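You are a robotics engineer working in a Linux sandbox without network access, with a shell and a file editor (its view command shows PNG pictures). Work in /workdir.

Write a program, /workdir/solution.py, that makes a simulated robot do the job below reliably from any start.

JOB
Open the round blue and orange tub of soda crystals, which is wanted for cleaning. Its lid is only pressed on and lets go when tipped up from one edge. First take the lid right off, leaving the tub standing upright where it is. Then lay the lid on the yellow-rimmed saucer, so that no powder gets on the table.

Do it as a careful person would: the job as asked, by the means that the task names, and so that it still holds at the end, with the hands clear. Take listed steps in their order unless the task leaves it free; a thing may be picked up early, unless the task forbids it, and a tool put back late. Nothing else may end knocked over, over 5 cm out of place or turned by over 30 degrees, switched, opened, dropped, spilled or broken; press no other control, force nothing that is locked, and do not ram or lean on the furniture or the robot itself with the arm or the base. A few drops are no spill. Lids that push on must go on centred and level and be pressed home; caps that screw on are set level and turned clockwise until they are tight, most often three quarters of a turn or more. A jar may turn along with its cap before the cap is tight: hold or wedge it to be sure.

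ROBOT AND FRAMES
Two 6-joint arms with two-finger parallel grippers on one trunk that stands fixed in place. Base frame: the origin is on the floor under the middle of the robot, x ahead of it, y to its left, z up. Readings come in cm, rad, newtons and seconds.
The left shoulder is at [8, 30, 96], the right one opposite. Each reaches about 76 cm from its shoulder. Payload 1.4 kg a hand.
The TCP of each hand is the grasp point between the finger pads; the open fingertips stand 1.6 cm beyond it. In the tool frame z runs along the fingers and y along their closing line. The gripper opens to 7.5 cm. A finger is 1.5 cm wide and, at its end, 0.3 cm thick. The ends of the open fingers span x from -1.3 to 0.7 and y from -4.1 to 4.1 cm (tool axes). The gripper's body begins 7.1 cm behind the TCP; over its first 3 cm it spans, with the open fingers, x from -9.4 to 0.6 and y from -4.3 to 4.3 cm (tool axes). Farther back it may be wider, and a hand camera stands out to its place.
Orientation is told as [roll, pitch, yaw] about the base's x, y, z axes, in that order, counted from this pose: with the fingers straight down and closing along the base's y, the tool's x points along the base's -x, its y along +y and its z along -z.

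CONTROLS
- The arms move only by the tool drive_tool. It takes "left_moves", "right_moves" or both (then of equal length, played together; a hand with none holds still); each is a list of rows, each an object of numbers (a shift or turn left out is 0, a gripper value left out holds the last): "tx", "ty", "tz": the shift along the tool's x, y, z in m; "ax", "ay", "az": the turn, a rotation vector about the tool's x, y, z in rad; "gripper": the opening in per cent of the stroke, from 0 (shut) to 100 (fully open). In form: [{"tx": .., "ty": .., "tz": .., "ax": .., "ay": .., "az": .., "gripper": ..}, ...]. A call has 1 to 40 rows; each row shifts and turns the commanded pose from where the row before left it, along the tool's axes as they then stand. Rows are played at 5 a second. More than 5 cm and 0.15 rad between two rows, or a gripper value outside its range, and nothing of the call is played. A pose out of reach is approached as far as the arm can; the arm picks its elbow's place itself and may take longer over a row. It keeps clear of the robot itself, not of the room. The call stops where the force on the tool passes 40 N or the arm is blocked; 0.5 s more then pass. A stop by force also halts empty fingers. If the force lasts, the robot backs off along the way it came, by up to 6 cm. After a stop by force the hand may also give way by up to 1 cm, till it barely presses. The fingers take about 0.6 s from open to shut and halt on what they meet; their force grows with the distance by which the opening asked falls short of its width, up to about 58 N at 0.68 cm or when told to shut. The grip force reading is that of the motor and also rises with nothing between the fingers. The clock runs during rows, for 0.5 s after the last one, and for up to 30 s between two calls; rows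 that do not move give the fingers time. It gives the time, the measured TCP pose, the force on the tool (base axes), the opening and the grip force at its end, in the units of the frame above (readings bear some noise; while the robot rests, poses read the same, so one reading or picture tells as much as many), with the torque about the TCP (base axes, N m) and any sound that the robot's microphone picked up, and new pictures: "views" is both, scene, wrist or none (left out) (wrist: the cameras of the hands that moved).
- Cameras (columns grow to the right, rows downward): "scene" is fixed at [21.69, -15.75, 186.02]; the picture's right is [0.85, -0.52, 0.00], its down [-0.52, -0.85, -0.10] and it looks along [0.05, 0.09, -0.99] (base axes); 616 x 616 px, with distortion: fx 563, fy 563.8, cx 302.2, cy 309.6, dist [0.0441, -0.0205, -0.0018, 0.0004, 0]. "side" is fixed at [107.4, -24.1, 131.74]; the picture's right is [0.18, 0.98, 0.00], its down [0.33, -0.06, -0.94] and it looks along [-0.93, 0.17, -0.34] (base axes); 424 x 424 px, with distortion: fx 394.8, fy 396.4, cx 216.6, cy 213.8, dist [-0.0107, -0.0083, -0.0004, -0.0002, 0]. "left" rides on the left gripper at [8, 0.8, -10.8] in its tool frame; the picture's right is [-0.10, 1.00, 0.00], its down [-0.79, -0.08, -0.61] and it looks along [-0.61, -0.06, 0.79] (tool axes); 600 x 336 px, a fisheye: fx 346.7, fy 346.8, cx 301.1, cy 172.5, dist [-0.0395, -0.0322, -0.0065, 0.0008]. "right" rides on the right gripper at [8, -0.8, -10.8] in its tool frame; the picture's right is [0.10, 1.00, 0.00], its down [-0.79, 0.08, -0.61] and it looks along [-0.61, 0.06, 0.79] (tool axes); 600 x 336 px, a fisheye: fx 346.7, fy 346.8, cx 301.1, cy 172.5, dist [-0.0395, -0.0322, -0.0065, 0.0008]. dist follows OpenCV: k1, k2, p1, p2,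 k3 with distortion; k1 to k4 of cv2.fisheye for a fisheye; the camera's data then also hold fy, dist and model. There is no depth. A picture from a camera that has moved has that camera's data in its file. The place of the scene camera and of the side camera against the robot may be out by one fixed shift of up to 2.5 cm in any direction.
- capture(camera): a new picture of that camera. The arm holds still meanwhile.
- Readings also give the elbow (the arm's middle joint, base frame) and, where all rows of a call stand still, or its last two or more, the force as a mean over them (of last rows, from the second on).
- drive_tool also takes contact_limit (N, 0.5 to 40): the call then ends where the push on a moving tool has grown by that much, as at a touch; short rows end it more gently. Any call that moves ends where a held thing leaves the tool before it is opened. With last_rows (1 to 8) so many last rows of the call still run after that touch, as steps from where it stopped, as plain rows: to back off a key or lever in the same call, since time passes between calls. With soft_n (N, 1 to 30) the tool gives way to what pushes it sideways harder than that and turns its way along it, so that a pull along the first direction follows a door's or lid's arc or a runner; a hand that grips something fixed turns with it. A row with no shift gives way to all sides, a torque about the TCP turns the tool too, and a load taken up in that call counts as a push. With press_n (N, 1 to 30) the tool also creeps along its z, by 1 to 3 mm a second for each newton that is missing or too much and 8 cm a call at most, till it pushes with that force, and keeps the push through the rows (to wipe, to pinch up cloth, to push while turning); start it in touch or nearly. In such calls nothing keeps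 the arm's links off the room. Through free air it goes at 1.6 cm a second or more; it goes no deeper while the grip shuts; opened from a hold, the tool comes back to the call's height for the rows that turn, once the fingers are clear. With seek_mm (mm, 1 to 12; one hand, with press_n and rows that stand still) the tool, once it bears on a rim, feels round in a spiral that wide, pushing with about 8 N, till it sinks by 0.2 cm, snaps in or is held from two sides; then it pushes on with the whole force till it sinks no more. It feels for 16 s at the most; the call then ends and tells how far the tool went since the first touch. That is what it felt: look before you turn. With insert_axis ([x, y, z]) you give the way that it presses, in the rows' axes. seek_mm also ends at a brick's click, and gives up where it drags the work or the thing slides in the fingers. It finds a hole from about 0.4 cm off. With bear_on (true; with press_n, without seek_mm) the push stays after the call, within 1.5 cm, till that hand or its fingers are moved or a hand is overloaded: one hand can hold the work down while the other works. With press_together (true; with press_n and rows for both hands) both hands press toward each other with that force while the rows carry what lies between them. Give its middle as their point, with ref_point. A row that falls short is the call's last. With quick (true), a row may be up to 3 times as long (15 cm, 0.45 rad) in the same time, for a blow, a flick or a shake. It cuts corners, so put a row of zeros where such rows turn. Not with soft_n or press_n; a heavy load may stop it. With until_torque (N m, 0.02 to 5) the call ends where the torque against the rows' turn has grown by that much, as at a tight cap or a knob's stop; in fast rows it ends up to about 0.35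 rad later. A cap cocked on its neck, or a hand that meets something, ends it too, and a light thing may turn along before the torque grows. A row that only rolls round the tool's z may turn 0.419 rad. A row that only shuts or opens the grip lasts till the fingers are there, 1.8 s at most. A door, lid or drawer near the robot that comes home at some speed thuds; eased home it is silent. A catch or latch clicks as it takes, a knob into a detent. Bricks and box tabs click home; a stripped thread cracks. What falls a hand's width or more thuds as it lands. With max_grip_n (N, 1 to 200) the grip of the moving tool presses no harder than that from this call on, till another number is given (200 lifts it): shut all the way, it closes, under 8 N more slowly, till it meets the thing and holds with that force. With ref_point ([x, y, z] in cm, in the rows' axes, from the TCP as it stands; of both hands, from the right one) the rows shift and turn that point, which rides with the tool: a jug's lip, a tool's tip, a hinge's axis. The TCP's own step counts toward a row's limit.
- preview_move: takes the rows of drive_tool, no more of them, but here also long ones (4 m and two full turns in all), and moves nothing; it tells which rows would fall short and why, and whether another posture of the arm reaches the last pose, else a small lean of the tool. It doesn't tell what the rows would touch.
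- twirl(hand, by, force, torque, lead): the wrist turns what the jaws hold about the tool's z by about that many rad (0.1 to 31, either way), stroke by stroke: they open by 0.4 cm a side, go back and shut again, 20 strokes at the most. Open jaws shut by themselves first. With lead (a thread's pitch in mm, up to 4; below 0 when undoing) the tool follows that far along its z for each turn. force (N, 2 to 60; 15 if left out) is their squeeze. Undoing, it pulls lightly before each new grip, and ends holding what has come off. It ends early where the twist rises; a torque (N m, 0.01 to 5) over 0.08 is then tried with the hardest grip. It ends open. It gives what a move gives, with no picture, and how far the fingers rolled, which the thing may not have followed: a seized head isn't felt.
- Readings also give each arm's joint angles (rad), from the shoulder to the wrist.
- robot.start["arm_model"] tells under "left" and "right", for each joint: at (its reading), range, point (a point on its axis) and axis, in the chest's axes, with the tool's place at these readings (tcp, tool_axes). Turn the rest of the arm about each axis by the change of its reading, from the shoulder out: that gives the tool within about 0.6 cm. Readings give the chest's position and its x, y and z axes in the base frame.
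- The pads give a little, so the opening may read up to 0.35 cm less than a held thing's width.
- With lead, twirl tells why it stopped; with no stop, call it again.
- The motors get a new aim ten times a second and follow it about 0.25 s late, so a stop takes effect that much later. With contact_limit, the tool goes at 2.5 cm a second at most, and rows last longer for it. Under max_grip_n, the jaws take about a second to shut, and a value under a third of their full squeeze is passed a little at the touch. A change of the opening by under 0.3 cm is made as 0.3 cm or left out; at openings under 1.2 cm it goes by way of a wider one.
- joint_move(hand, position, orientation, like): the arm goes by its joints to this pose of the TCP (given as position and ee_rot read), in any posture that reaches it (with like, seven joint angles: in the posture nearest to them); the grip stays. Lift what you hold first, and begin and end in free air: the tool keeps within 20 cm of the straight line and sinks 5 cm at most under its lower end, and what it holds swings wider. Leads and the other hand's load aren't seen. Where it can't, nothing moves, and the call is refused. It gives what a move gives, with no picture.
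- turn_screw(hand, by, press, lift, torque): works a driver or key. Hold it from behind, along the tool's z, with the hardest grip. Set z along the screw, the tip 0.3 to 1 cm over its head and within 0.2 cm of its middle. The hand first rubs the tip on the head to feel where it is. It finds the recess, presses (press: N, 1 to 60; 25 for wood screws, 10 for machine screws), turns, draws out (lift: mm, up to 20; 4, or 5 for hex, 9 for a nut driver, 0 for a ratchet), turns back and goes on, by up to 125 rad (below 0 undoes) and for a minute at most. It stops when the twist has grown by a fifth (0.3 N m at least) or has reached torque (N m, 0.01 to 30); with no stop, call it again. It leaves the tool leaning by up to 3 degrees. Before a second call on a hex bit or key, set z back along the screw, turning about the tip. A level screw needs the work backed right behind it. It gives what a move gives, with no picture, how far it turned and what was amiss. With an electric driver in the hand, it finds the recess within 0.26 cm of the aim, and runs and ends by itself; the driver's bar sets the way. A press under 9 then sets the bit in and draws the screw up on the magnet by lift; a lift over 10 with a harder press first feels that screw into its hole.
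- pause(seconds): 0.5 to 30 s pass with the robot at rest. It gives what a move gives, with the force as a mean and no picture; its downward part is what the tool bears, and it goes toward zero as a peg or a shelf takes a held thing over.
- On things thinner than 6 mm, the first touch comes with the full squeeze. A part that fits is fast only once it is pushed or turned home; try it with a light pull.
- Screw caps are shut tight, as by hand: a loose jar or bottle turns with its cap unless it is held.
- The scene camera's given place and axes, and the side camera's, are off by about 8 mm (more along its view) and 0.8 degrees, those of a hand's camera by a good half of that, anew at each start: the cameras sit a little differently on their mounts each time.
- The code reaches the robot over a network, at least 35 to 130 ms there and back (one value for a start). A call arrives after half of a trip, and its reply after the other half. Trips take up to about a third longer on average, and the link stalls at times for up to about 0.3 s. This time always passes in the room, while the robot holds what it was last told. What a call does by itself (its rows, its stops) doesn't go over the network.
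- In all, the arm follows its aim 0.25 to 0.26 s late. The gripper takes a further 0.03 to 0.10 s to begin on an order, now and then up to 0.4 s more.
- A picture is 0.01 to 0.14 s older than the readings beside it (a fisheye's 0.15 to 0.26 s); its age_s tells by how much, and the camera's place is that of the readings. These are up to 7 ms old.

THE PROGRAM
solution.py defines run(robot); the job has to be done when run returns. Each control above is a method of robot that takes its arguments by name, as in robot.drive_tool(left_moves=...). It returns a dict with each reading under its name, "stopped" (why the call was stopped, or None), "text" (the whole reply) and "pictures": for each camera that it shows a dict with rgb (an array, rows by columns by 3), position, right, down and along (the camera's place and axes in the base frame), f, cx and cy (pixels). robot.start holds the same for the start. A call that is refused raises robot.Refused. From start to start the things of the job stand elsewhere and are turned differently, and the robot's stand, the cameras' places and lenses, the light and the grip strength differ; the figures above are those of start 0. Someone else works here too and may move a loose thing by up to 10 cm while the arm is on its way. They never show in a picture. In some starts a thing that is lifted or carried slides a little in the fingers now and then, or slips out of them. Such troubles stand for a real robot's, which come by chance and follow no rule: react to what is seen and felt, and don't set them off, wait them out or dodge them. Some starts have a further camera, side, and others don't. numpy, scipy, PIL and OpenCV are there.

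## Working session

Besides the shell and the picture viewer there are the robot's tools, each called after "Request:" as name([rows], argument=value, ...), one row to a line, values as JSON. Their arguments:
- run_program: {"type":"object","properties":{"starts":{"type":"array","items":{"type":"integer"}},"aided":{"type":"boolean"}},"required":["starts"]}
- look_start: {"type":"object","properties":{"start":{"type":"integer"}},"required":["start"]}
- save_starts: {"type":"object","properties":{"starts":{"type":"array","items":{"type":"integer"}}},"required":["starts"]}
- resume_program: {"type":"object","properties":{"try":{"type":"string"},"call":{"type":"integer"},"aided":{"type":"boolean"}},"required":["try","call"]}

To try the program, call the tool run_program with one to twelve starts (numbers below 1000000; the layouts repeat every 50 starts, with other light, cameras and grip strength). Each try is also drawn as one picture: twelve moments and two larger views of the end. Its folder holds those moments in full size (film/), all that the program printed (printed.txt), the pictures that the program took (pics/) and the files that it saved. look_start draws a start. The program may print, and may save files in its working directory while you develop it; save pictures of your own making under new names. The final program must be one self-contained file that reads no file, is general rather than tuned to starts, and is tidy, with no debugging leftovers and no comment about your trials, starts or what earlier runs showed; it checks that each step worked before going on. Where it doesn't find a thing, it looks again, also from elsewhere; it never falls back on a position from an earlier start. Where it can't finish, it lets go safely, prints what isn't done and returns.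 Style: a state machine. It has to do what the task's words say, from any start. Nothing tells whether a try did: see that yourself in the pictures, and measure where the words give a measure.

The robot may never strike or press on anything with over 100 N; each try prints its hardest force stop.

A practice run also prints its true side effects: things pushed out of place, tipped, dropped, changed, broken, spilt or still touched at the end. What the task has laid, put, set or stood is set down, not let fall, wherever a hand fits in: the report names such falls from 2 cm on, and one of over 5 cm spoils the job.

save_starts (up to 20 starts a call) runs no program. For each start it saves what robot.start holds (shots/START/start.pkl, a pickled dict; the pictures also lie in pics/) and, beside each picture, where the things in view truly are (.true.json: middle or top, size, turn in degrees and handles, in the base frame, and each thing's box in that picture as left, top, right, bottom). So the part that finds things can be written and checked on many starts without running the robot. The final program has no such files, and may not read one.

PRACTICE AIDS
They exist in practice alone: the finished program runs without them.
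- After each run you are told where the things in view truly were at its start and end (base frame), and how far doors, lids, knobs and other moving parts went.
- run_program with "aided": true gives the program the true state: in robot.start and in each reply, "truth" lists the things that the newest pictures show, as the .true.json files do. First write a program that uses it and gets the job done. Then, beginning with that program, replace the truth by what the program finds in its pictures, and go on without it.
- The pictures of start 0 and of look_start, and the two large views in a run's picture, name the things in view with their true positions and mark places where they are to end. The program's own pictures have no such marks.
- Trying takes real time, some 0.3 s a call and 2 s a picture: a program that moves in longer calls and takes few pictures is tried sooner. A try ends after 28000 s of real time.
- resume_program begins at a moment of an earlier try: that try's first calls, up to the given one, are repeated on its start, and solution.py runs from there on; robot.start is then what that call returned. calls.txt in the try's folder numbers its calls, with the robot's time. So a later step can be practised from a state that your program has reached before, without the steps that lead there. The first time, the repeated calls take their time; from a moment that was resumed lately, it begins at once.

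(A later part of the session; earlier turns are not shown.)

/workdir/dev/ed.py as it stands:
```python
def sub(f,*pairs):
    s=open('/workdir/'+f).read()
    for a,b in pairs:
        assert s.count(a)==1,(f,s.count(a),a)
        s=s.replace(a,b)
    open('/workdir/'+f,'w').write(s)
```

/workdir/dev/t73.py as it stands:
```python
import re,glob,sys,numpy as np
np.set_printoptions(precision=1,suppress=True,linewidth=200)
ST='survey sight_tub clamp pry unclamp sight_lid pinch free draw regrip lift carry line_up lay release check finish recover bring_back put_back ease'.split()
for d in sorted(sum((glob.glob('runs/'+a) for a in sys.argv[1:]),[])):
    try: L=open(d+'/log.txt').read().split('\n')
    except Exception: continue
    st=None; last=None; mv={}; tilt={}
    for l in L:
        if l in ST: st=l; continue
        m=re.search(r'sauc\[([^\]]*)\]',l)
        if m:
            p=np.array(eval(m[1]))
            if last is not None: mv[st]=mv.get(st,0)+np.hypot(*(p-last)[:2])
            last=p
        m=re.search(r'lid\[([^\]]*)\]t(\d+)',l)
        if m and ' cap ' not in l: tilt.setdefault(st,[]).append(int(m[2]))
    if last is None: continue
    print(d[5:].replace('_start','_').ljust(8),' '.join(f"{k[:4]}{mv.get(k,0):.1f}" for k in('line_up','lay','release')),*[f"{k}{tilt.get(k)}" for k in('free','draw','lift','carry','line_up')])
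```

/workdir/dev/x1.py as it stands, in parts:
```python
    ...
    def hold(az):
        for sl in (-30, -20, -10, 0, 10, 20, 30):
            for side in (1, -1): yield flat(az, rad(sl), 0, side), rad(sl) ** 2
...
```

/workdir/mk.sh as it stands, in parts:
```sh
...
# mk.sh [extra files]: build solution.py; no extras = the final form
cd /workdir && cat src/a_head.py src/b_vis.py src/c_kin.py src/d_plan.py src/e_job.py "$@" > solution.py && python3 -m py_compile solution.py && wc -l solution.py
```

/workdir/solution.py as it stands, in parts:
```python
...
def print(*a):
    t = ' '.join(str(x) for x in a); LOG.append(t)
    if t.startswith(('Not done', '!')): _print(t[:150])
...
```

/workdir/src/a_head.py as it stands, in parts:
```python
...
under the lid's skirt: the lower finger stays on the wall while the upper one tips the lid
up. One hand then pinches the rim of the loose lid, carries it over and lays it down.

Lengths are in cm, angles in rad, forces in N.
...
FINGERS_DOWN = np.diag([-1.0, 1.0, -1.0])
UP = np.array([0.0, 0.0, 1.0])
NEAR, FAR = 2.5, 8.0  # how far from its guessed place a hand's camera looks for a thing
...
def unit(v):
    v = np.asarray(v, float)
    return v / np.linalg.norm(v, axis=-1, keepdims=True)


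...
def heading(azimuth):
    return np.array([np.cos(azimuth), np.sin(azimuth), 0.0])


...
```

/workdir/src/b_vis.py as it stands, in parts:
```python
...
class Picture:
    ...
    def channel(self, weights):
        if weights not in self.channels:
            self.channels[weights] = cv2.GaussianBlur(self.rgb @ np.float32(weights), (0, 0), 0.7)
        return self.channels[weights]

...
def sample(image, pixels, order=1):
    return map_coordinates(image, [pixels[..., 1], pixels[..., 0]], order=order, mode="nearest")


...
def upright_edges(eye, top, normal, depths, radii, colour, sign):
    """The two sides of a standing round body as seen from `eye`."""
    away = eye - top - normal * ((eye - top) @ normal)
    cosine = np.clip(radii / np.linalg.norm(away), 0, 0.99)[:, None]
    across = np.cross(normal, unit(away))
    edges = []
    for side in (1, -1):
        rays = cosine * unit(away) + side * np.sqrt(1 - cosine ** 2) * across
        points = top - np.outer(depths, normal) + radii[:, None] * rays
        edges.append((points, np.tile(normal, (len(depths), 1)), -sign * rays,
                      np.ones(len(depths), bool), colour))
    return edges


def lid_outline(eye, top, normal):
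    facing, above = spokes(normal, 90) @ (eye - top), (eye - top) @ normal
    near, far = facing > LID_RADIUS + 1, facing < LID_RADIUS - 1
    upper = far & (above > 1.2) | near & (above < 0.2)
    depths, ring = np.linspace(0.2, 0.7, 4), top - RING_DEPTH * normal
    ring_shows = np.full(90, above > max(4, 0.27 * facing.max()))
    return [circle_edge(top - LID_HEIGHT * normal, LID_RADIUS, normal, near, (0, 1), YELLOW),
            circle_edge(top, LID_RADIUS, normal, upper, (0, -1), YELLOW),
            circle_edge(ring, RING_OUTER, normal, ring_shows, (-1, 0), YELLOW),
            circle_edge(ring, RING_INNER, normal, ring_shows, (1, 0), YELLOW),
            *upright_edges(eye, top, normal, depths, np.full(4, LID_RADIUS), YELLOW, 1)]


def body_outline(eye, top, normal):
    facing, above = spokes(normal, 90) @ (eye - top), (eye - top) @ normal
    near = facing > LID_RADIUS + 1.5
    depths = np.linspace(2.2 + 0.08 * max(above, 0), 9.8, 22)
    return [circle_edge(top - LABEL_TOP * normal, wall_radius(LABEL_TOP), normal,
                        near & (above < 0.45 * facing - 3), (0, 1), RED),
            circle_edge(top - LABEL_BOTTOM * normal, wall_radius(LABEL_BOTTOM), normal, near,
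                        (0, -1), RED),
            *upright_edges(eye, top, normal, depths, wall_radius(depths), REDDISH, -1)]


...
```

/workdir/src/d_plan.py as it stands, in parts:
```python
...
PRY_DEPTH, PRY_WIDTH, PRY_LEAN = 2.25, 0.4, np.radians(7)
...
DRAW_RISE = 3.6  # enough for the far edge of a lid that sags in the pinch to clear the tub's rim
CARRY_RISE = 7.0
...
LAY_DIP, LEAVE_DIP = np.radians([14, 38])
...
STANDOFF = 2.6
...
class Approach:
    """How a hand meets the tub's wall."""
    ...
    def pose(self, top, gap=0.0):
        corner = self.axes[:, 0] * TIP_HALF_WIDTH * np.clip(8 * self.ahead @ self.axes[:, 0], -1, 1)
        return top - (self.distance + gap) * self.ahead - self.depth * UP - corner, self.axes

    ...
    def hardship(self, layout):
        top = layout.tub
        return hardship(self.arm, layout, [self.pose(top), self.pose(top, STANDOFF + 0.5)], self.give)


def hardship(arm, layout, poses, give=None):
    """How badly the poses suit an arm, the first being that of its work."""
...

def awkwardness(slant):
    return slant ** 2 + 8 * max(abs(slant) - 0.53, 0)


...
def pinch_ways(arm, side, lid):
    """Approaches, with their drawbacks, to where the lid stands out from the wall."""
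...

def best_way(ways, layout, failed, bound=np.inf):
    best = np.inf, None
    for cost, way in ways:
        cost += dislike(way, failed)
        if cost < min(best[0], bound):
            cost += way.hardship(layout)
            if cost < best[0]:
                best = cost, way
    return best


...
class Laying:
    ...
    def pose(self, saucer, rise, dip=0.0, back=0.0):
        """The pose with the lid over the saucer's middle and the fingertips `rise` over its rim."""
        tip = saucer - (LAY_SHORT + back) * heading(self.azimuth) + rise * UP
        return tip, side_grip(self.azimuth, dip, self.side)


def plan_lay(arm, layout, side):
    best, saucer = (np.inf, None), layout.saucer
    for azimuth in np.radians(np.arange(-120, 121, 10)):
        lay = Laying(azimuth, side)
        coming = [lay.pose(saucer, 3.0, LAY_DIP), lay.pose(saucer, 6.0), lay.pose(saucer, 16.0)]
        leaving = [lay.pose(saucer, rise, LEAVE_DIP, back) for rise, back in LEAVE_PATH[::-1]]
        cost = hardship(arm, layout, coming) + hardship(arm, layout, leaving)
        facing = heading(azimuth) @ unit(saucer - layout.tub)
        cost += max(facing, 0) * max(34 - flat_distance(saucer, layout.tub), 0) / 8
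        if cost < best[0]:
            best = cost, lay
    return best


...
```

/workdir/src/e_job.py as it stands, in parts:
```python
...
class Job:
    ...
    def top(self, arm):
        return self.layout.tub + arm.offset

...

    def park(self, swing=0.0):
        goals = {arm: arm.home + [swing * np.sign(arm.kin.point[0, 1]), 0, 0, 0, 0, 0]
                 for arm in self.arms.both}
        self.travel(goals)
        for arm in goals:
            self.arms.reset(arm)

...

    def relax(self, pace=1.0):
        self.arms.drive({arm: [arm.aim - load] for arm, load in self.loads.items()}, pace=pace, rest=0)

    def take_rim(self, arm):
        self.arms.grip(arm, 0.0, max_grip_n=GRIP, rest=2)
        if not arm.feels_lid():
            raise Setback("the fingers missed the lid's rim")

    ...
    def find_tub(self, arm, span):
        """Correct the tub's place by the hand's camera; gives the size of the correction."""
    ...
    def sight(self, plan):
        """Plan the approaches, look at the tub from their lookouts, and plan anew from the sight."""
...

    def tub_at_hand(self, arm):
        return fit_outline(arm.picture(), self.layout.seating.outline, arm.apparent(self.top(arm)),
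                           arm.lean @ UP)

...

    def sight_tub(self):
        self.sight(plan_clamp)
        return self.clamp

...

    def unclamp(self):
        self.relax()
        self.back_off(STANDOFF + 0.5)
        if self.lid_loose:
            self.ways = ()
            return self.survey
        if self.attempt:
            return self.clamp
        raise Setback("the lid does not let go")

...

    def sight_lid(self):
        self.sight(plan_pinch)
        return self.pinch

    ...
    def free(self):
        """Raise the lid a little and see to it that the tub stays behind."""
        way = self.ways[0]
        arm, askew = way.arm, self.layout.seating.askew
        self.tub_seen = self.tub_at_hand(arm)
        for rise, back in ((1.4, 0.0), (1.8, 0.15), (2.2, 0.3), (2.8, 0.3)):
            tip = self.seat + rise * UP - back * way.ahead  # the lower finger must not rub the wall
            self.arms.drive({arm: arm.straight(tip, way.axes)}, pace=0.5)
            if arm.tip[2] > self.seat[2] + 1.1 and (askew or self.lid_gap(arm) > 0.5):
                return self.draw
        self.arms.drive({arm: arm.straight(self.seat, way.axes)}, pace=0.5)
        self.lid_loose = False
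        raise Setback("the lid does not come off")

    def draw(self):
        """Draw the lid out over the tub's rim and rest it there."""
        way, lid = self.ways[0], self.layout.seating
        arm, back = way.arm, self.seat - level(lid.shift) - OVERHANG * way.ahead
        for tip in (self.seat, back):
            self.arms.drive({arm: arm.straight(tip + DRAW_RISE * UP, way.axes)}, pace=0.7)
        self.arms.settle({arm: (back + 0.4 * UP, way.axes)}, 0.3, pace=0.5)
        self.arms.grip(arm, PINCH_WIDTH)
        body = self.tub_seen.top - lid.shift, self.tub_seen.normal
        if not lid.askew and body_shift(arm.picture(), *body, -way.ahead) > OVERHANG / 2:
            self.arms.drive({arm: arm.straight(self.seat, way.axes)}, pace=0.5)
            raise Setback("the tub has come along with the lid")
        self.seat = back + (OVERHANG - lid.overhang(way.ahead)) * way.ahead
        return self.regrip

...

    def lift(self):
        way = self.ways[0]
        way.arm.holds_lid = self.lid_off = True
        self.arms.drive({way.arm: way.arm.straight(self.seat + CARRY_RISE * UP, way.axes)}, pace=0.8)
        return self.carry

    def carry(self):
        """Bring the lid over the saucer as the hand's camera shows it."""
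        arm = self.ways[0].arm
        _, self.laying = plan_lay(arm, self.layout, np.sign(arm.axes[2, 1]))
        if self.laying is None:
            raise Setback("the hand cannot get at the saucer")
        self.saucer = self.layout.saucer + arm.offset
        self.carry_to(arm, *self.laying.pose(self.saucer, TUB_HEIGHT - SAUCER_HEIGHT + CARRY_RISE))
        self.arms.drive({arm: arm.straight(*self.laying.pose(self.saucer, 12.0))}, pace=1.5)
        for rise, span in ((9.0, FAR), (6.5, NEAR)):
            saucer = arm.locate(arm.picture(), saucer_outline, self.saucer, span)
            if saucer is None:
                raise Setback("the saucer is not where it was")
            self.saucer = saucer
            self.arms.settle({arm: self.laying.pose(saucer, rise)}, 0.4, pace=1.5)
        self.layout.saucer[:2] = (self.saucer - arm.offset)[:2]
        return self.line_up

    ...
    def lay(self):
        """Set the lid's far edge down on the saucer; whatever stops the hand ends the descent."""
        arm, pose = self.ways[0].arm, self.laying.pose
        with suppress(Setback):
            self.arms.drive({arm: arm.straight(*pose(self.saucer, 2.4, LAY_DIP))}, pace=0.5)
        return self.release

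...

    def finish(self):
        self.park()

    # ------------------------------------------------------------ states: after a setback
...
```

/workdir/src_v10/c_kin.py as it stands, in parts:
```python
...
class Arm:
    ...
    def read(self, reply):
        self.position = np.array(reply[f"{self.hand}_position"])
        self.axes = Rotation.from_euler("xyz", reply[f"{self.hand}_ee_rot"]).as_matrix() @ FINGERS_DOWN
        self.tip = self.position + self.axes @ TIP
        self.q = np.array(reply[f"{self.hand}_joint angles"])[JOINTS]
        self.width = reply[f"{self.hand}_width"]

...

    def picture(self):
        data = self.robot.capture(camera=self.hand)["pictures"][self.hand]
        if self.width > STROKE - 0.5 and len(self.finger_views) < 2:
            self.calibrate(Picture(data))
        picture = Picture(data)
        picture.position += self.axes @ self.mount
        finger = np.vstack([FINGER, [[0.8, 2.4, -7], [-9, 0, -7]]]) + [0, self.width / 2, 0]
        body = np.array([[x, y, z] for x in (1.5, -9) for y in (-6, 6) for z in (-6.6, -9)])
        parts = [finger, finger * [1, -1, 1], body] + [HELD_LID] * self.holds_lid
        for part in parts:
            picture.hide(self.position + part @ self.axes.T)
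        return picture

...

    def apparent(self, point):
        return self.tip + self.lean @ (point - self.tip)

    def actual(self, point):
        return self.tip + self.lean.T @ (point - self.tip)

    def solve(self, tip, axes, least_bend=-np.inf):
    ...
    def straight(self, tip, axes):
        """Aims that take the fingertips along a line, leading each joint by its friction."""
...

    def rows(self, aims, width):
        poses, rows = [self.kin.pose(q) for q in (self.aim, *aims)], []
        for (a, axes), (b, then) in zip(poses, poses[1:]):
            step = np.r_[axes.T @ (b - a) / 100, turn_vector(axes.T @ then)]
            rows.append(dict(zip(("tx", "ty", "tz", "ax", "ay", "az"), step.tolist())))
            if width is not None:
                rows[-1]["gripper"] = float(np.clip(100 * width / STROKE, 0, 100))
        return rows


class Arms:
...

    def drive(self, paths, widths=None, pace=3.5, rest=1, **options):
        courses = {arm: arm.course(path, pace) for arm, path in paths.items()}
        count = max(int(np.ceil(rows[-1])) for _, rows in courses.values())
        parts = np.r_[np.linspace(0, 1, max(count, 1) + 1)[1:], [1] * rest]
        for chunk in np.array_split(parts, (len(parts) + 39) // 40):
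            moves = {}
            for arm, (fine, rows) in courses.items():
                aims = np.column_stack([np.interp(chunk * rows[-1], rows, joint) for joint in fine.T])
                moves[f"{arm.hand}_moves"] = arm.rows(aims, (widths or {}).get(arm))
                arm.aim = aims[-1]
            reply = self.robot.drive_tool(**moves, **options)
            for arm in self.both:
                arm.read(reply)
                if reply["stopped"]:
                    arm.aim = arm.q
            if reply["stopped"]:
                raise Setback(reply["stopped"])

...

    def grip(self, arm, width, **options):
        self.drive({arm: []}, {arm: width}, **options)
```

```bash
cd /workdir && cp -r src src_v11 && awk 'length>100 {print FILENAME": "FNR": "$0}' src/*.py; python3 -m pyflakes --version 2>&1 | head -1; python3 -m flake8 --version 2>&1 | head -1; python3 -m pycodestyle --version 2>&1 | head -1; python3 dev/t73.py '053*' | cut -c1-150
```

```text
src/b_vis.py: 216:             step = sample(picture.channel(colour), inner, 0) - sample(picture.channel(colour), outer, 0)
src/b_vis.py: 252:             profile = sample(picture.channel(colour), pixels[:, None] + out[:, None] * steps[:, None])
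src/c_kin.py: 22:         self.signs = np.sign([axes[0, 2], axes[1, 1], axes[2, 1], axes[3, 1], axes[4, 2], axes[5, 0]])
src/c_kin.py: 60:         return np.all(q > self.low + room) and np.all(q < self.high - room) and q[2] > self.stretched
src/c_kin.py: 93:         self.home = np.array([self.q[0], -0.12, 1.52, 1.35, np.pi / 2, 0.0])  # raised and drawn back
src/c_kin.py: 103:         self.axes = Rotation.from_euler("xyz", reply[f"{self.hand}_ee_rot"]).as_matrix() @ FINGERS_DOWN
src/c_kin.py: 223:                 aims = np.column_stack([np.interp(chunk * rows[-1], rows, joint) for joint in fine.T])
src/d_plan.py: 114:         return hardship(self.arm, layout, [self.pose(top), self.pose(top, STANDOFF + 0.5)], self.give)
src/d_plan.py: 143:     """Approaches, with their drawbacks, in which only the pad of the lower finger meets the wall."""
src/d_plan.py: 147:             y = unit(UP - inward * np.tan(PRY_LEAN) + np.cross(UP, inward) * np.tan(sway) * np.sign(slant))
src/d_plan.py: 152:                 yield awkwardness(slant) + (4 * sway) ** 2, Approach(arm, inward, inward, axes, PRY_DEPTH, PRY_WIDTH)
src/d_plan.py: 177:     return sum(1.5 for f in failed if (f.arm, f.width) == (way.arm, way.width) and f.ahead @ way.ahead > 0.97)
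src/d_plan.py: 239:             cost, pinch = best_way(pinch_ways(arm, side, layout.seating), layout, failed, best[0] - laying if laying < np.inf else 0)
src/e_job.py: 106:         self.arms.drive({arm: [arm.aim - load] for arm, load in self.loads.items()}, pace=pace, rest=0)
src/e_job.py: 157:         """Plan the approaches, look at the tub from their lookouts, and plan anew from the sight."""
src/e_job.py: 306:         self.arms.drive({way.arm: way.arm.straight(self.seat + CARRY_RISE * UP, way.axes)}, pace=0.8)
src/e_job.py: 330:         unseen = "the saucer does not show under the lid"  # a second time, the hand's camera decides
src/e_job.py: 335:             stray = lid_stray(self.view("scene"), self.layout.saucer, rise, unit(UP + LAY_DIP * ahead))
src/e_job.py: 356:             self.arms.drive({arm: arm.straight(*pose(self.saucer, rise, LEAVE_DIP, back))}, pace=0.5)
python3.13: No module named pyflakes
python3.13: No module named flake8
python3.13: No module named pycodestyle
053_262  line0.0 lay0.3 rele0.6 free[1] draw[1, 1, 1, 8] lift[6, 5] carry[5, 5, 5, 6, 4, 4, 4, 4] line_up[17, 17]
053_283  line0.0 lay0.3 rele0.9 free[2] draw[1, 1, 0, 8] lift[6, 5] carry[5, 4, 5, 5, 3, 3, 4, 4] line_up[17, 17, 17]
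053_304  line0.0 lay0.1 rele0.4 free[2, 6, 6] draw[2, 6, 6, 6, 6, 6, 6, 1] lift[9] carry[10, 9, 2, 2] line_up[15, 15]
053_315  line0.0 lay0.1 rele1.0 free[3, 3, 1] draw[3, 6, 6, 6, 1, 1, 1, 1, 6] lift[5] carry[2, 3, 3, 3] line_up[17]
053_333  line0.0 lay0.0 rele0.3 free[3, 2, 1] draw[3, 6, 6, 6, 1, 1, 1, 6] lift[5] carry[3, 3, 3, 8, 7, 7, 8] line_up[16]
053_356  line0.0 lay0.1 rele0.1 free[1, 1, 4, 3] draw[1, 1, 12, 11, 14, 4, 4, 4, 2] lift[6] carry[4, 3, 3, 3] line_up[17]
053_364  line0.0 lay0.1 rele0.6 free[2, 2] draw[2, 2, 19, 17, 20] lift[6] carry[4, 4, 3, 3] line_up[17, 17]
053_374  line0.0 lay0.1 rele0.3 free[3, 3] draw[3, 3, 17, 18, 19] lift[6] carry[2, 2, 3, 3] line_up[17]
053_375  line0.0 lay0.1 rele0.8 free[4, 4] draw[4, 4, 14, 14, 16] lift[5] carry[2, 2, 3, 3] line_up[17]
053_404  line0.0 lay0.7 rele0.1 free[2, 3] draw[3, 3, 3, 8] lift[5, 9, 10, 14] carry[10, 9, 9, 9] line_up[22, 22]
053_419  line0.0 lay0.6 rele0.1 free[1, 1] draw[1, 1, 1, 8] lift[5, 7, 9, 10] carry[10, 10, 8, 8, 9] line_up[23, 23, 23]
053_430  line0.0 lay0.9 rele0.2 free[1, 1] draw[1, 1, 1, 7] lift[5, 11, 9, 16] carry[14, 14, 13, 13] line_up[26, 26]
```

```bash
cd /workdir && python3 - <<'EOF'
exec(open('/workdir/dev/ed.py').read())
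sub('src/a_head.py',('''up. One hand then pinches the rim of the loose lid, carries it over and lays it down.
''','''up. One hand then pinches the rim of the loose lid, draws it out far enough for a deep grip,
carries it over and lays it down. The fixed cameras give the layout, and the hands' cameras
place each thing in the readings of their own soft arm.
'''))
sub('src/b_vis.py',('''            step = sample(picture.channel(colour), inner, 0) - sample(picture.channel(colour), outer, 0)
''','''            image = picture.channel(colour)
            step = sample(image, inner, 0) - sample(image, outer, 0)
'''),('''            profile = sample(picture.channel(colour), pixels[:, None] + out[:, None] * steps[:, None])
''','''            probes = pixels[:, None] + out[:, None] * steps[:, None]
            profile = sample(picture.channel(colour), probes)
'''),('''def lid_outline(eye, top, normal):
''','''def lid_outline(eye, top, normal):
    """The edges of the lid's skirt and of its printed ring, as far as they show from `eye`."""
'''),('''def body_outline(eye, top, normal):
''','''def body_outline(eye, top, normal):
    """The edges of the tub's label, for a tub whose shut lid would have its top at `top`."""
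'''))
sub('src/c_kin.py',('''        self.signs = np.sign([axes[0, 2], axes[1, 1], axes[2, 1], axes[3, 1], axes[4, 2], axes[5, 0]])
''','''        self.signs = np.sign(axes[range(6), [2, 1, 1, 1, 2, 0]])
'''),('''        return np.all(q > self.low + room) and np.all(q < self.high - room) and q[2] > self.stretched
''','''        return np.all((self.low + room < q) & (q < self.high - room)) and q[2] > self.stretched
'''),('''np.pi / 2, 0.0])  # raised and drawn back''','''np.pi / 2, 0.0])  # raised, drawn back'''),
('''        self.axes = Rotation.from_euler("xyz", reply[f"{self.hand}_ee_rot"]).as_matrix() @ FINGERS_DOWN
''','''        rotation = Rotation.from_euler("xyz", reply[f"{self.hand}_ee_rot"])
        self.axes = rotation.as_matrix() @ FINGERS_DOWN
'''),('''                aims = np.column_stack([np.interp(chunk * rows[-1], rows, joint) for joint in fine.T])
''','''                aims = np.column_stack([np.interp(chunk * rows[-1], rows, q) for q in fine.T])
'''),('''    def picture(self):
''','''    def picture(self):
        """A new picture of the hand's camera, with the hand and what it holds masked."""
'''),('''    def apparent(self, point):
''','''    def apparent(self, point):
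        """Where the camera sees a point that the fingertips reach at these readings."""
'''),('''    def actual(self, point):
''','''    def actual(self, point):
        """The readings at which the fingertips reach a point that the camera sees here."""
'''),('''    def rows(self, aims, width):
''','''    def rows(self, aims, width):
        """The rows of drive_tool that lead through these aims."""
'''),('''    def drive(self, paths, widths=None, pace=3.5, rest=1, **options):
''','''    def drive(self, paths, widths=None, pace=3.5, rest=1, **options):
        """Follow the paths at `pace` cm a row, then rest some rows; a stop is a setback."""
'''))
sub('src/d_plan.py',('''        top = layout.tub
        return hardship(self.arm, layout, [self.pose(top), self.pose(top, STANDOFF + 0.5)], self.give)
''','''        poses = [self.pose(layout.tub, gap) for gap in (0.0, STANDOFF + 0.5)]
        return hardship(self.arm, layout, poses, self.give)
'''),('''    """Approaches, with their drawbacks, in which only the pad of the lower finger meets the wall."""
    inward = heading(azimuth)
''','''    """Approaches, with their drawbacks, in which only the lower finger's pad meets the wall."""
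    inward, aside = heading(azimuth), heading(azimuth + np.pi / 2)
'''),('''np.cross(UP, inward) * np.tan(sway) * np.sign(slant))
''','''aside * np.tan(sway) * np.sign(slant))
'''),('''            for side in (1, -1):
                axes = np.column_stack([np.cross(side * y, z), side * y, z])
                yield awkwardness(slant) + (4 * sway) ** 2, Approach(arm, inward, inward, axes, PRY_DEPTH, PRY_WIDTH)
''','''            drawback = awkwardness(slant) + (4 * sway) ** 2
            for side in (1, -1):
                axes = np.column_stack([np.cross(side * y, z), side * y, z])
                yield drawback, Approach(arm, inward, inward, axes, PRY_DEPTH, PRY_WIDTH)
'''),('''    return sum(1.5 for f in failed if (f.arm, f.width) == (way.arm, way.width) and f.ahead @ way.ahead > 0.97)
''','''    return sum(1.5 for other in failed if other.arm is way.arm and other.width == way.width
               and other.ahead @ way.ahead > 0.97)
'''),('''def best_way(ways, layout, failed, bound=np.inf):
''','''def best_way(ways, layout, failed, bound):
    """The least cost and its approach; those with a drawback over `bound` are passed over."""
'''),('''            cost, pinch = best_way(pinch_ways(arm, side, layout.seating), layout, failed, best[0] - laying if laying < np.inf else 0)
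            if laying + cost < best[0]:
                best = laying + cost, (pinch,)
''','''            if laying < best[0]:
                ways = pinch_ways(arm, side, layout.seating)
                cost, pinch = best_way(ways, layout, failed, best[0] - laying)
                if laying + cost < best[0]:
                    best = laying + cost, (pinch,)
'''),('''def plan_lay(arm, layout, side):
''','''def plan_lay(arm, layout, side):
    """The least cost of laying the lid with this hand, and the way to do it."""
'''),('''def awkwardness(slant):
''','''def awkwardness(slant):
    """The drawback of meeting the wall aslant; past 30 degrees the pads lose their hold."""
'''))
sub('src/e_job.py',('''        self.arms.drive({arm: [arm.aim - load] for arm, load in self.loads.items()}, pace=pace, rest=0)
''','''        paths = {arm: [arm.aim - load] for arm, load in self.loads.items()}
        self.arms.drive(paths, pace=pace, rest=0)
'''),('''look at the tub from their lookouts, and plan anew from the sight."""''','''look at the tub from their lookouts, and plan anew by that."""'''),
('''    def lift(self):
        way = self.ways[0]
        way.arm.holds_lid = self.lid_off = True
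        self.arms.drive({way.arm: way.arm.straight(self.seat + CARRY_RISE * UP, way.axes)}, pace=0.8)
''','''    def lift(self):
        """Take the lid right off the tub."""
        way = self.ways[0]
        way.arm.holds_lid = self.lid_off = True
        self.arms.glide(way.arm, self.seat + CARRY_RISE * UP, way.axes, 0.8)
'''),('''        unseen = "the saucer does not show under the lid"  # a second time, the hand's camera decides
''','''        normal = unit(UP + LAY_DIP * ahead)
        unseen = "the saucer does not show under the lid"
'''),('''self.layout.saucer, rise, unit(UP + LAY_DIP * ahead))
            if stray is None and unseen not in self.setbacks:
''','''self.layout.saucer, rise, normal)
            if stray is None and unseen not in self.setbacks:  # later, the hand's camera decides
'''),('''            self.arms.drive({arm: arm.straight(*pose(self.saucer, rise, LEAVE_DIP, back))}, pace=0.5)
''','''            self.arms.glide(arm, *pose(self.saucer, rise, LEAVE_DIP, back), 0.5)
'''),('''            self.arms.drive({arm: arm.straight(*pose(self.saucer, 2.4, LAY_DIP))}, pace=0.5)
''','''            self.arms.glide(arm, *pose(self.saucer, 2.4, LAY_DIP), 0.5)
'''),('''        self.arms.drive({arm: arm.straight(*self.laying.pose(self.saucer, 12.0))}, pace=1.5)
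''','''        self.arms.glide(arm, *self.laying.pose(self.saucer, 12.0), 1.5)
'''),('''            self.arms.drive({arm: arm.straight(tip, way.axes)}, pace=0.5)
''','''            self.arms.glide(arm, tip, way.axes, 0.5)
'''),('''        self.arms.drive({arm: arm.straight(self.seat, way.axes)}, pace=0.5)
        self.lid_loose = False
''','''        self.arms.glide(arm, self.seat, way.axes, 0.5)
        self.lid_loose = False
'''),('''            self.arms.drive({arm: arm.straight(tip + DRAW_RISE * UP, way.axes)}, pace=0.7)
''','''            self.arms.glide(arm, tip + DRAW_RISE * UP, way.axes, 0.7)
'''),('''            self.arms.drive({arm: arm.straight(self.seat, way.axes)}, pace=0.5)
            raise''','''            self.arms.glide(arm, self.seat, way.axes, 0.5)
            raise'''),
('''    def park(self, swing=0.0):
''','''    def park(self, swing=0.0):
        """Take both arms home, clear of the things, and swing them outward by this angle."""
'''),('''    def take_rim(self, arm):
''','''    def take_rim(self, arm):
        """Shut the jaws and feel whether the lid is between them."""
'''),('''    def relax(self, pace=1.0):
''','''    def relax(self, pace=1.0):
        """End the squeeze."""
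'''),('''    def sight_tub(self):
''','''    def sight_tub(self):
        """Bring the hands before the tub's wall, on opposite sides."""
'''),('''    def unclamp(self):
''','''    def unclamp(self):
        """Let go of the tub; if the lid has held, a harder attempt follows."""
'''),('''    def sight_lid(self):
''','''    def sight_lid(self):
        """Bring one hand before the loose lid's rim."""
'''),('''    def finish(self):
''','''    def finish(self):
        """Leave the hands clear of everything."""
'''),('''    def tub_at_hand(self, arm):
''','''    def tub_at_hand(self, arm):
        """The tub as the camera of a hand that touches it shows it."""
'''))
sub('src/c_kin.py',('''    def grip(self, arm, width, **options):
''','''    def glide(self, arm, tip, axes, pace):
        self.drive({arm: arm.straight(tip, axes)}, pace=pace)

    def grip(self, arm, width, **options):
'''))
EOF
./mk.sh; awk 'length>100 {print FILENAME": "FNR": "$0}' src/*.py
python3 - <<'EOF'
import ast,re,collections
s=open('/workdir/solution.py').read(); t=ast.parse(s)
names=set()
for n in ast.walk(t):
    if isinstance(n,(ast.FunctionDef,ast.ClassDef)): names.add(n.name)
    if isinstance(n,ast.Name) and isinstance(n.ctx,ast.Store): names.add(n.id)
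    if isinstance(n,ast.Attribute) and isinstance(n.ctx,ast.Store): names.add(n.attr)
    if isinstance(n,ast.alias): names.add(n.asname or n.name)
loads=collections.Counter([n.id for n in ast.walk(t) if isinstance(n,ast.Name) and isinstance(n.ctx,ast.Load)]+[n.attr for n in ast.walk(t) if isinstance(n,ast.Attribute) and isinstance(n.ctx,ast.Load)])
print([n for n in names if not loads[n]])
print(re.findall(r'\n\n\n\n',s), [i for i,l in enumerate(s.split('\n')) if l!=l.rstrip()])
EOF
sed -n '/^# -* the job/,$p' solution.py
```

```text
1445 solution.py
['__init__', 'run', '_']
[] []
# ---------------------------------------------------------------- the job

class Job:
    """The state machine: each state is a method that returns the next one, or None at the end."""

    def __init__(self, robot):
        self.robot = robot
        self.arms = Arms(robot)
        self.layout = None
        self.ways = ()  # the approaches in use
        self.failed = []  # approaches that came to nothing
        self.attempt = 0  # the index of the attempt that is next
        self.squeeze = 0.0
        self.loads = {}  # by how much each arm is aimed into the tub for that squeeze
        self.eased = False
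        self.tub_seen = None  # the tub as the working hand's camera last saw it
        self.closed_at = None  # the lid's place in the layout before it was pulled at
        self.seat = None  # where the fingertips took the lid
        self.laying = None
        self.saucer = None  # its place in the readings of the arm that carries the lid
        self.lid_loose = self.lid_off = self.lid_laid = False
        self.setbacks = []

    # ------------------------------------------------------------ moving

    def top(self, arm):
        return self.layout.tub + arm.offset

    def travel(self, goals, widths=None):
        """Move over the things to these joint angles; an arm without a goal goes home."""
        paths = {}
        for arm in self.arms.both:
            floor = self.top(arm)[2] + 3.5 if self.layout else arm.kin.lowest(arm.home)
            if arm in goals or np.abs(arm.aim - arm.home).max() > 0.05:
                paths[arm] = arm.overhead(goals.get(arm, arm.home), floor)
        if paths:
            self.arms.drive(paths, widths)

    def park(self, swing=0.0):
        """Take both arms home, clear of the things, and swing them outward by this angle."""
        goals = {arm: arm.home + [swing * np.sign(arm.kin.point[0, 1]), 0, 0, 0, 0, 0]
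                 for arm in self.arms.both}
        self.travel(goals)
        for arm in goals:
            self.arms.reset(arm)

    def move_to(self, gap, **options):
        """Take the fingertips straight to this distance from the tub's wall."""
        self.arms.drive({way.arm: way.arm.straight(*way.pose(self.top(way.arm), gap))
                         for way in self.ways}, **options)

    def mend_heights(self):
        """Bring fingertips that are too high or too low to their heights on the tub."""
        self.arms.settle({way.arm: (way.arm.tip + way.slack(self.top(way.arm)) * UP, way.axes)
                          for way in self.ways}, 0.45, pace=0.5)

    def touch(self, gap):
        """Line the fingertips up by sight, then bring them slowly to the wall."""
        for way in self.ways:
            for _ in range(3):
                change = self.find_tub(way.arm, 2.5)
                self.arms.settle({way.arm: way.pose(self.top(way.arm), 1.8)}, 0.4)
                if change < 0.5:
                    break
        self.arms.settle({way.arm: way.pose(self.top(way.arm), 0.9) for way in self.ways}, pace=1.0)
        self.move_to(gap, pace=0.4)
        self.mend_heights()

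    def back_off(self, gap):
        """Take the hands from the tub, lowering them first so that a raised lid is not dragged."""
        self.mend_heights()
        self.move_to(gap, pace=1.0)

    def next_attempt(self):
        """The attempt that is next, made gentler for each time that an arm was stopped."""
        attempt, stops = ATTEMPTS[self.attempt], sum("blocked" in s for s in self.setbacks)
        if stops:
            return attempt._replace(force=ATTEMPTS[0].force * 0.9 ** (stops - 1), lift=0.0)
        return attempt

    def strains(self, loads, attempt):
        """Whether aiming the arms so much farther into the tub is more than one of them bears."""
        return any(arm.kin.strain(arm.q, arm.aim + load, attempt.lag, attempt.force) > 1
                   for arm, load in loads.items())

    def press(self, attempt):
        """Squeeze the tub's wall between the two hands, as hard as asked or as they can."""
        brace, touches = self.ways[1], [way.arm.tip for way in self.ways]
        self.squeeze, self.loads = 0.0, {way.arm: 0.0 for way in self.ways}
        for step in [3.0] * 7 + [1.5, 0.75]:
            force = self.squeeze + step
            loads = {way.arm: force * way.give(way.arm.q) for way in self.ways}
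            more = {arm: load - self.loads[arm] for arm, load in loads.items()}
            if force > attempt.squeeze or self.strains(more, attempt):
                continue
            self.arms.drive({arm: [arm.aim + load] for arm, load in more.items()}, rest=0)
            self.squeeze, self.loads = force, loads
            if brace.slack(self.top(brace.arm)) > 0.8:
                brace.push = level(brace.push)
            if any(flat_distance(way.arm.tip, tip) > 2.2 for way, tip in zip(self.ways, touches)):
                self.relax(pace=3.5)
                raise Setback("the tub slides between the hands")

    def relax(self, pace=1.0):
        """End the squeeze."""
        paths = {arm: [arm.aim - load] for arm, load in self.loads.items()}
        self.arms.drive(paths, pace=pace, rest=0)

    def take_rim(self, arm):
        """Shut the jaws and feel whether the lid is between them."""
        self.arms.grip(arm, 0.0, max_grip_n=GRIP, rest=2)
        if not arm.feels_lid():
            raise Setback("the fingers missed the lid's rim")

    def carry_to(self, arm, tip, axes):
        """Take the lid, held level and clear of the tub, to this pose."""
        self.arms.drive({arm: arm.overhead(arm.angles(tip, axes), self.top(arm)[2] + 2)}, pace=2.0)

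    # ------------------------------------------------------------ looking

    def view(self, camera):
        return Picture(self.robot.capture(camera=camera)["pictures"][camera])

    def fixed_views(self):
        return (self.view(c) for c in ("scene", "side") if c in self.robot.start["pictures"])

    def clear_views(self):
        """Pictures of the fixed cameras with the arms parked, then with them swung aside."""
        for swing in (0.0, 0.3):
            self.park(swing)
            yield from self.fixed_views()

    def adopt(self, layout):
        """Take over a new layout, in which either the lid or the whole tub may have moved."""
        pulled_at = self.lid_loose and self.closed_at is not None
        if pulled_at and ASKEW < flat_distance(layout.tub, self.closed_at) < TUB_TOP_RADIUS:
            layout.seating = Seating.across(level(layout.tub - self.closed_at))
        elif self.layout:
            moved = level(layout.tub - self.layout.tub)
            for arm in self.arms.both:  # the hands' own cameras have followed a small drift
                arm.offset -= moved if np.linalg.norm(moved) < 3.0 else level(arm.offset)
        self.layout = layout

    def find_tub(self, arm, span):
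        """Correct the tub's place by the hand's camera; gives the size of the correction."""
        picture, before = arm.picture(), self.top(arm)
        if self.lid_loose and span > NEAR and not self.layout.seating.askew:
            self.layout.seating = read_seating(picture, arm.apparent(before), arm.lean @ UP)
        top = arm.locate(picture, self.layout.seating.outline, before, span)
        if top is None:
            self.lid_loose |= self.closed_at is not None  # a lid that was pulled at may lie askew
            raise Setback("the tub and its lid are not where they were")
        if flat_distance(top, before) > MOST_MISMATCH:  # the tub has been moved, not the saucer
            self.layout.tub = self.layout.tub + level(top - before)
        arm.offset = top - self.layout.tub
        return np.linalg.norm(top - before)

    def sight(self, plan):
        """Plan the approaches, look at the tub from their lookouts, and plan anew by that."""
        scale = 1 + 0.2 * (len(self.setbacks) % 3)
        for look in range(5):
            self.ways = plan(self.arms.both, self.layout, self.failed)
            goals = {way.arm: way.arm.angles(*way.lookout(self.top(way.arm), scale))
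                     for way in self.ways}
            self.travel(goals, {way.arm: way.width if look else STROKE for way in self.ways})
            if max([self.find_tub(way.arm, FAR) for way in self.ways]) < 2.0 and look:
                self.move_to(STANDOFF, widths={way.arm: way.width for way in self.ways}, pace=1.5)
                return
        raise Setback("the looks at the tub do not agree")

    def tub_at_hand(self, arm):
        """The tub as the camera of a hand that touches it shows it."""
        return fit_outline(arm.picture(), self.layout.seating.outline, arm.apparent(self.top(arm)),
                           arm.lean @ UP)

    def lid_gap(self, arm):
        """How far the lid's near edge stands above its seat on the tub; nan if that is unclear."""
        picture, tub = arm.picture(), self.tub_seen
        body = fit_outline(picture, body_outline, tub.top, tub.normal, slack=0.5, lean=0.04)
        return lid_rise(picture, body) if body.share > 0.5 else np.nan

    # ------------------------------------------------------------ states: loosening the lid

    def survey(self):
        """Find the tub and the saucer."""
        for picture in self.clear_views():
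            layout = read_layout(picture, self.layout)
            if layout:
                self.adopt(layout)
                return self.sight_lid if self.lid_loose else self.sight_tub
        raise Setback("the saucer and the tub with its lid are not both in view")

    def sight_tub(self):
        """Bring the hands before the tub's wall, on opposite sides."""
        self.sight(plan_clamp)
        return self.clamp

    def clamp(self):
        """Take the tub between the two hands."""
        attempt = self.next_attempt()
        self.touch(0.0)
        loads = {way.arm: attempt.squeeze * way.give(way.arm.q) for way in self.ways}
        if self.strains(loads, attempt) and not self.eased:
            return self.ease
        self.press(attempt)
        return self.pry

    def ease(self):
        """Draw the tub a finger's breadth nearer if the arms are too stretched to squeeze it."""
        self.eased, arms = True, [way.arm for way in self.ways]
        self.press(LIGHT_HOLD)
        shift = EASING * unit(level(arms[0].kin.point[0] - self.layout.tub))
        self.arms.drive({arm: [arm.shifted(shift)] for arm in arms}, pace=0.4)
        for arm in arms:
            arm.offset += 0.7 * shift
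        self.relax()
        self.back_off(STANDOFF + 0.5)
        return self.sight_tub

    def pry(self):
        """Open the jaws under the lid's skirt so that its edge comes up, and ease it down again."""
        way, attempt = self.ways[0], self.next_attempt()
        self.attempt = (self.attempt + 1) % len(ATTEMPTS)
        arm, clamped, self.closed_at = way.arm, way.arm.aim, None
        for lift in np.arange(min(attempt.lift, 0.35 * self.squeeze), 0, -0.4):
            lifting = arm.shifted(0.25 * UP) + arm.kin.give(arm.q, lift * UP)
            if arm.kin.strain(arm.q, lifting, attempt.lag, attempt.force) < 1.13:
                self.arms.drive({arm: [lifting]}, {arm: PRY_WIDTH + 0.5}, rest=0)
                break
        self.tub_seen = self.tub_at_hand(arm)
        slack = np.clip(way.slack(self.top(arm)) + 0.3, -0.4, 0.8)
        width = PRY_WIDTH + 0.5 + attempt.stroke + slack
        for further in (0.0, 0.5):
            self.lid_loose = True  # if the stroke is cut short, a pull at the lid has to tell
            self.arms.grip(arm, width + further, rest=0)
            self.lid_loose = self.lid_gap(arm) > 0.14
            if self.lid_loose:
                break
        self.arms.drive({arm: [clamped]}, {arm: PRY_WIDTH}, rest=0)
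        return self.unclamp

    def unclamp(self):
        """Let go of the tub; if the lid has held, a harder attempt follows."""
        self.relax()
        self.back_off(STANDOFF + 0.5)
        if self.lid_loose:
            self.ways = ()
            return self.survey
        if self.attempt:
            return self.clamp
        raise Setback("the lid does not let go")

    # ------------------------------------------------------------ states: moving the lid

    def sight_lid(self):
        """Bring one hand before the loose lid's rim."""
        self.sight(plan_pinch)
        return self.pinch

    def pinch(self):
        """Take the loose lid by as much as it stands out from the tub's wall."""
        way = self.ways[0]
        overhang = min(self.layout.seating.overhang(way.ahead), OVERHANG)
        self.touch(-0.2 - overhang)
        if not self.layout.seating.askew:
            self.closed_at = self.layout.tub
        self.take_rim(way.arm)
        self.seat = way.arm.tip
        return self.free if overhang < OVERHANG - 0.7 else self.lift

    def free(self):
        """Raise the lid a little and see to it that the tub stays behind."""
        way = self.ways[0]
        arm, askew = way.arm, self.layout.seating.askew
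        self.tub_seen = self.tub_at_hand(arm)
        for rise, back in ((1.4, 0.0), (1.8, 0.15), (2.2, 0.3), (2.8, 0.3)):
            tip = self.seat + rise * UP - back * way.ahead  # the lower finger must not rub the wall
            self.arms.glide(arm, tip, way.axes, 0.5)
            if arm.tip[2] > self.seat[2] + 1.1 and (askew or self.lid_gap(arm) > 0.5):
                return self.draw
        self.arms.glide(arm, self.seat, way.axes, 0.5)
        self.lid_loose = False
        raise Setback("the lid does not come off")

    def draw(self):
        """Draw the lid out over the tub's rim and rest it there."""
        way, lid = self.ways[0], self.layout.seating
        arm, back = way.arm, self.seat - level(lid.shift) - OVERHANG * way.ahead
        for tip in (self.seat, back):
            self.arms.glide(arm, tip + DRAW_RISE * UP, way.axes, 0.7)
        self.arms.settle({arm: (back + 0.4 * UP, way.axes)}, 0.3, pace=0.5)
        self.arms.grip(arm, PINCH_WIDTH)
        body = self.tub_seen.top - lid.shift, self.tub_seen.normal
        if not lid.askew and body_shift(arm.picture(), *body, -way.ahead) > OVERHANG / 2:
            self.arms.glide(arm, self.seat, way.axes, 0.5)
            raise Setback("the tub has come along with the lid")
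        self.seat = back + (OVERHANG - lid.overhang(way.ahead)) * way.ahead
        return self.regrip

    def regrip(self):
        """Take the lid again, now with the fingers well over and under it."""
        way = self.ways[0]
        arm, deep = way.arm, self.seat - 0.1 * way.ahead - 0.2 * UP
        for back in (flat_distance(arm.tip, deep), 0.0):
            self.arms.settle({arm: (deep - back * way.ahead, way.axes)}, 0.3, pace=0.7)
        self.take_rim(arm)
        return self.lift

    def lift(self):
        """Take the lid right off the tub."""
        way = self.ways[0]
        way.arm.holds_lid = self.lid_off = True
        self.arms.glide(way.arm, self.seat + CARRY_RISE * UP, way.axes, 0.8)
        return self.carry

    def carry(self):
        """Bring the lid over the saucer as the hand's camera shows it."""
        arm = self.ways[0].arm
        _, self.laying = plan_lay(arm, self.layout, np.sign(arm.axes[2, 1]))
        if self.laying is None:
            raise Setback("the hand cannot get at the saucer")
        self.saucer = self.layout.saucer + arm.offset
        self.carry_to(arm, *self.laying.pose(self.saucer, TUB_HEIGHT - SAUCER_HEIGHT + CARRY_RISE))
        self.arms.glide(arm, *self.laying.pose(self.saucer, 12.0), 1.5)
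        for rise, span in ((9.0, FAR), (6.5, NEAR)):
            saucer = arm.locate(arm.picture(), saucer_outline, self.saucer, span)
            if saucer is None:
                raise Setback("the saucer is not where it was")
            self.saucer = saucer
            self.arms.settle({arm: self.laying.pose(saucer, rise)}, 0.4, pace=1.5)
        self.layout.saucer[:2] = (self.saucer - arm.offset)[:2]
        return self.line_up

    def line_up(self):
        """Tip the lid toward the saucer and centre it as the camera overhead shows the two."""
        arm, ahead, rise = self.ways[0].arm, heading(self.laying.azimuth), 5.4
        normal = unit(UP + LAY_DIP * ahead)
        unseen = "the saucer does not show under the lid"
        for _ in range(4):
            self.arms.settle({arm: self.laying.pose(self.saucer, rise, LAY_DIP)}, 0.3, pace=1.0)
            if not arm.feels_lid():
                raise Setback("the lid has slipped from the fingers")
            stray = lid_stray(self.view("scene"), self.layout.saucer, rise, normal)
            if stray is None and unseen not in self.setbacks:  # later, the hand's camera decides
                raise Setback(unseen)
            if stray is None or np.linalg.norm(stray - LAY_LEAD * ahead) < 0.9:
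                return self.lay
            self.saucer = self.saucer - (stray - LAY_LEAD * ahead)
        raise Setback("the lid does not come over the saucer's middle")

    def lay(self):
        """Set the lid's far edge down on the saucer; whatever stops the hand ends the descent."""
        arm, pose = self.ways[0].arm, self.laying.pose
        with suppress(Setback):
            self.arms.glide(arm, *pose(self.saucer, 2.4, LAY_DIP), 0.5)
        return self.release

    def release(self):
        """Open, and let the lid's near edge slide down off the lower finger."""
        arm, pose = self.ways[0].arm, self.laying.pose
        arm.holds_lid = False
        self.arms.grip(arm, LEAVE_WIDTH)
        for rise, back in LEAVE_PATH:
            self.arms.glide(arm, *pose(self.saucer, rise, LEAVE_DIP, back), 0.5)
        return self.check

    def check(self):
        """See where the lid has come to lie; one that is back on the tub is taken again."""
        self.ways = ()
        for picture in self.clear_views():
            if find_lid(picture, self.layout.tub, UP, 4.0) is not None:
                self.lid_off = False
                return self.survey
            stray = lid_stray(picture, self.layout.saucer, 0.6)
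            if stray is not None and np.linalg.norm(stray) < 3.0:
                self.lid_laid = True
                return self.finish
        self.setbacks.append("the lid shows neither on the saucer nor on the tub")
        return self.finish

    def finish(self):
        """Leave the hands clear of everything."""
        self.park()

    # ------------------------------------------------------------ states: after a setback

    def recover(self):
        """Get the hands clear of the things and begin again with a fresh look."""
        if any(arm.holds_lid and arm.feels_lid() for arm in self.arms.both):
            return self.bring_back
        self.failed += self.ways
        try:
            for way in self.ways:
                way.arm.holds_lid = False
                self.arms.grip(way.arm, way.width)
            if any(way.is_at(self.top(way.arm)) for way in self.ways):
                self.back_off(STANDOFF + OVERHANG * self.lid_loose)
        finally:
            self.ways = ()
        if self.lid_laid or len(self.setbacks) >= MOST_SETBACKS:
            return self.finish
        return self.check if self.lid_off else self.survey

    def bring_back(self):
        """Hold the lid over the tub again and look for the saucer anew."""
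        way = self.ways[0]
        self.carry_to(way.arm, self.seat + CARRY_RISE * UP, way.axes)
        if self.setbacks[-2:-1] != self.setbacks[-1:] and len(self.setbacks) < MOST_SETBACKS:
            for picture in self.fixed_views():
                for disc in find_discs(picture, SURVEY_HEIGHT):
                    saucer = disc.at_height(self.layout.saucer[2])
                    if (flat_distance(saucer, self.layout.tub) > LID_RADIUS + SAUCER_RADIUS - 1
                            and abs(disc.placed(SAUCER_RADIUS)[2] - saucer[2]) < 5):
                        self.layout.saucer = saucer
                        return self.carry
        return self.put_back

    def put_back(self):
        """Rest the lid on the tub, standing out so far that the lower finger misses the rim."""
        way = self.ways[0]
        spare = max(self.layout.seating.overhang(way.ahead) - OVERHANG, 0)
        for rise in (DRAW_RISE, 0.3):
            tip = self.seat - (0.6 - spare) * way.ahead + rise * UP
            self.arms.settle({way.arm: (tip, way.axes)}, 0.3, pace=0.5)
        way.arm.holds_lid = self.lid_off = False
        return self.recover


def run(robot):
    job = Job(robot)
    state = job.survey
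    while state is not None:
        try:
            state = state()
        except (Setback, robot.Refused) as setback:
            job.setbacks.append(str(setback))
            state = job.recover if len(job.setbacks) < MOST_SETBACKS + 4 else None
    if not job.lid_laid:
        undone = "lay the lid" if job.lid_off else "take the lid off the tub and lay it"
        print(f"Not done: {undone} on the saucer ({job.setbacks[-1]}).")
```

```bash
cd /workdir && python3 - <<'EOF'
exec(open('/workdir/dev/ed.py').read())
sub('src/e_job.py',('self.find_tub(way.arm, 2.5)','self.find_tub(way.arm, NEAR)'),
("# later, the hand's camera decides","# after that, the hand's view must do"),
('''    def top(self, arm):
''','''    def top(self, arm):
        """The top of the tub's lid in this arm's readings."""
'''))
EOF
awk 'length>100 {print FILENAME": "FNR": "$0}' src/*.py; cp -r src src_v12; ./mk.sh dev/dbg.py
```

```text
1562 solution.py
```

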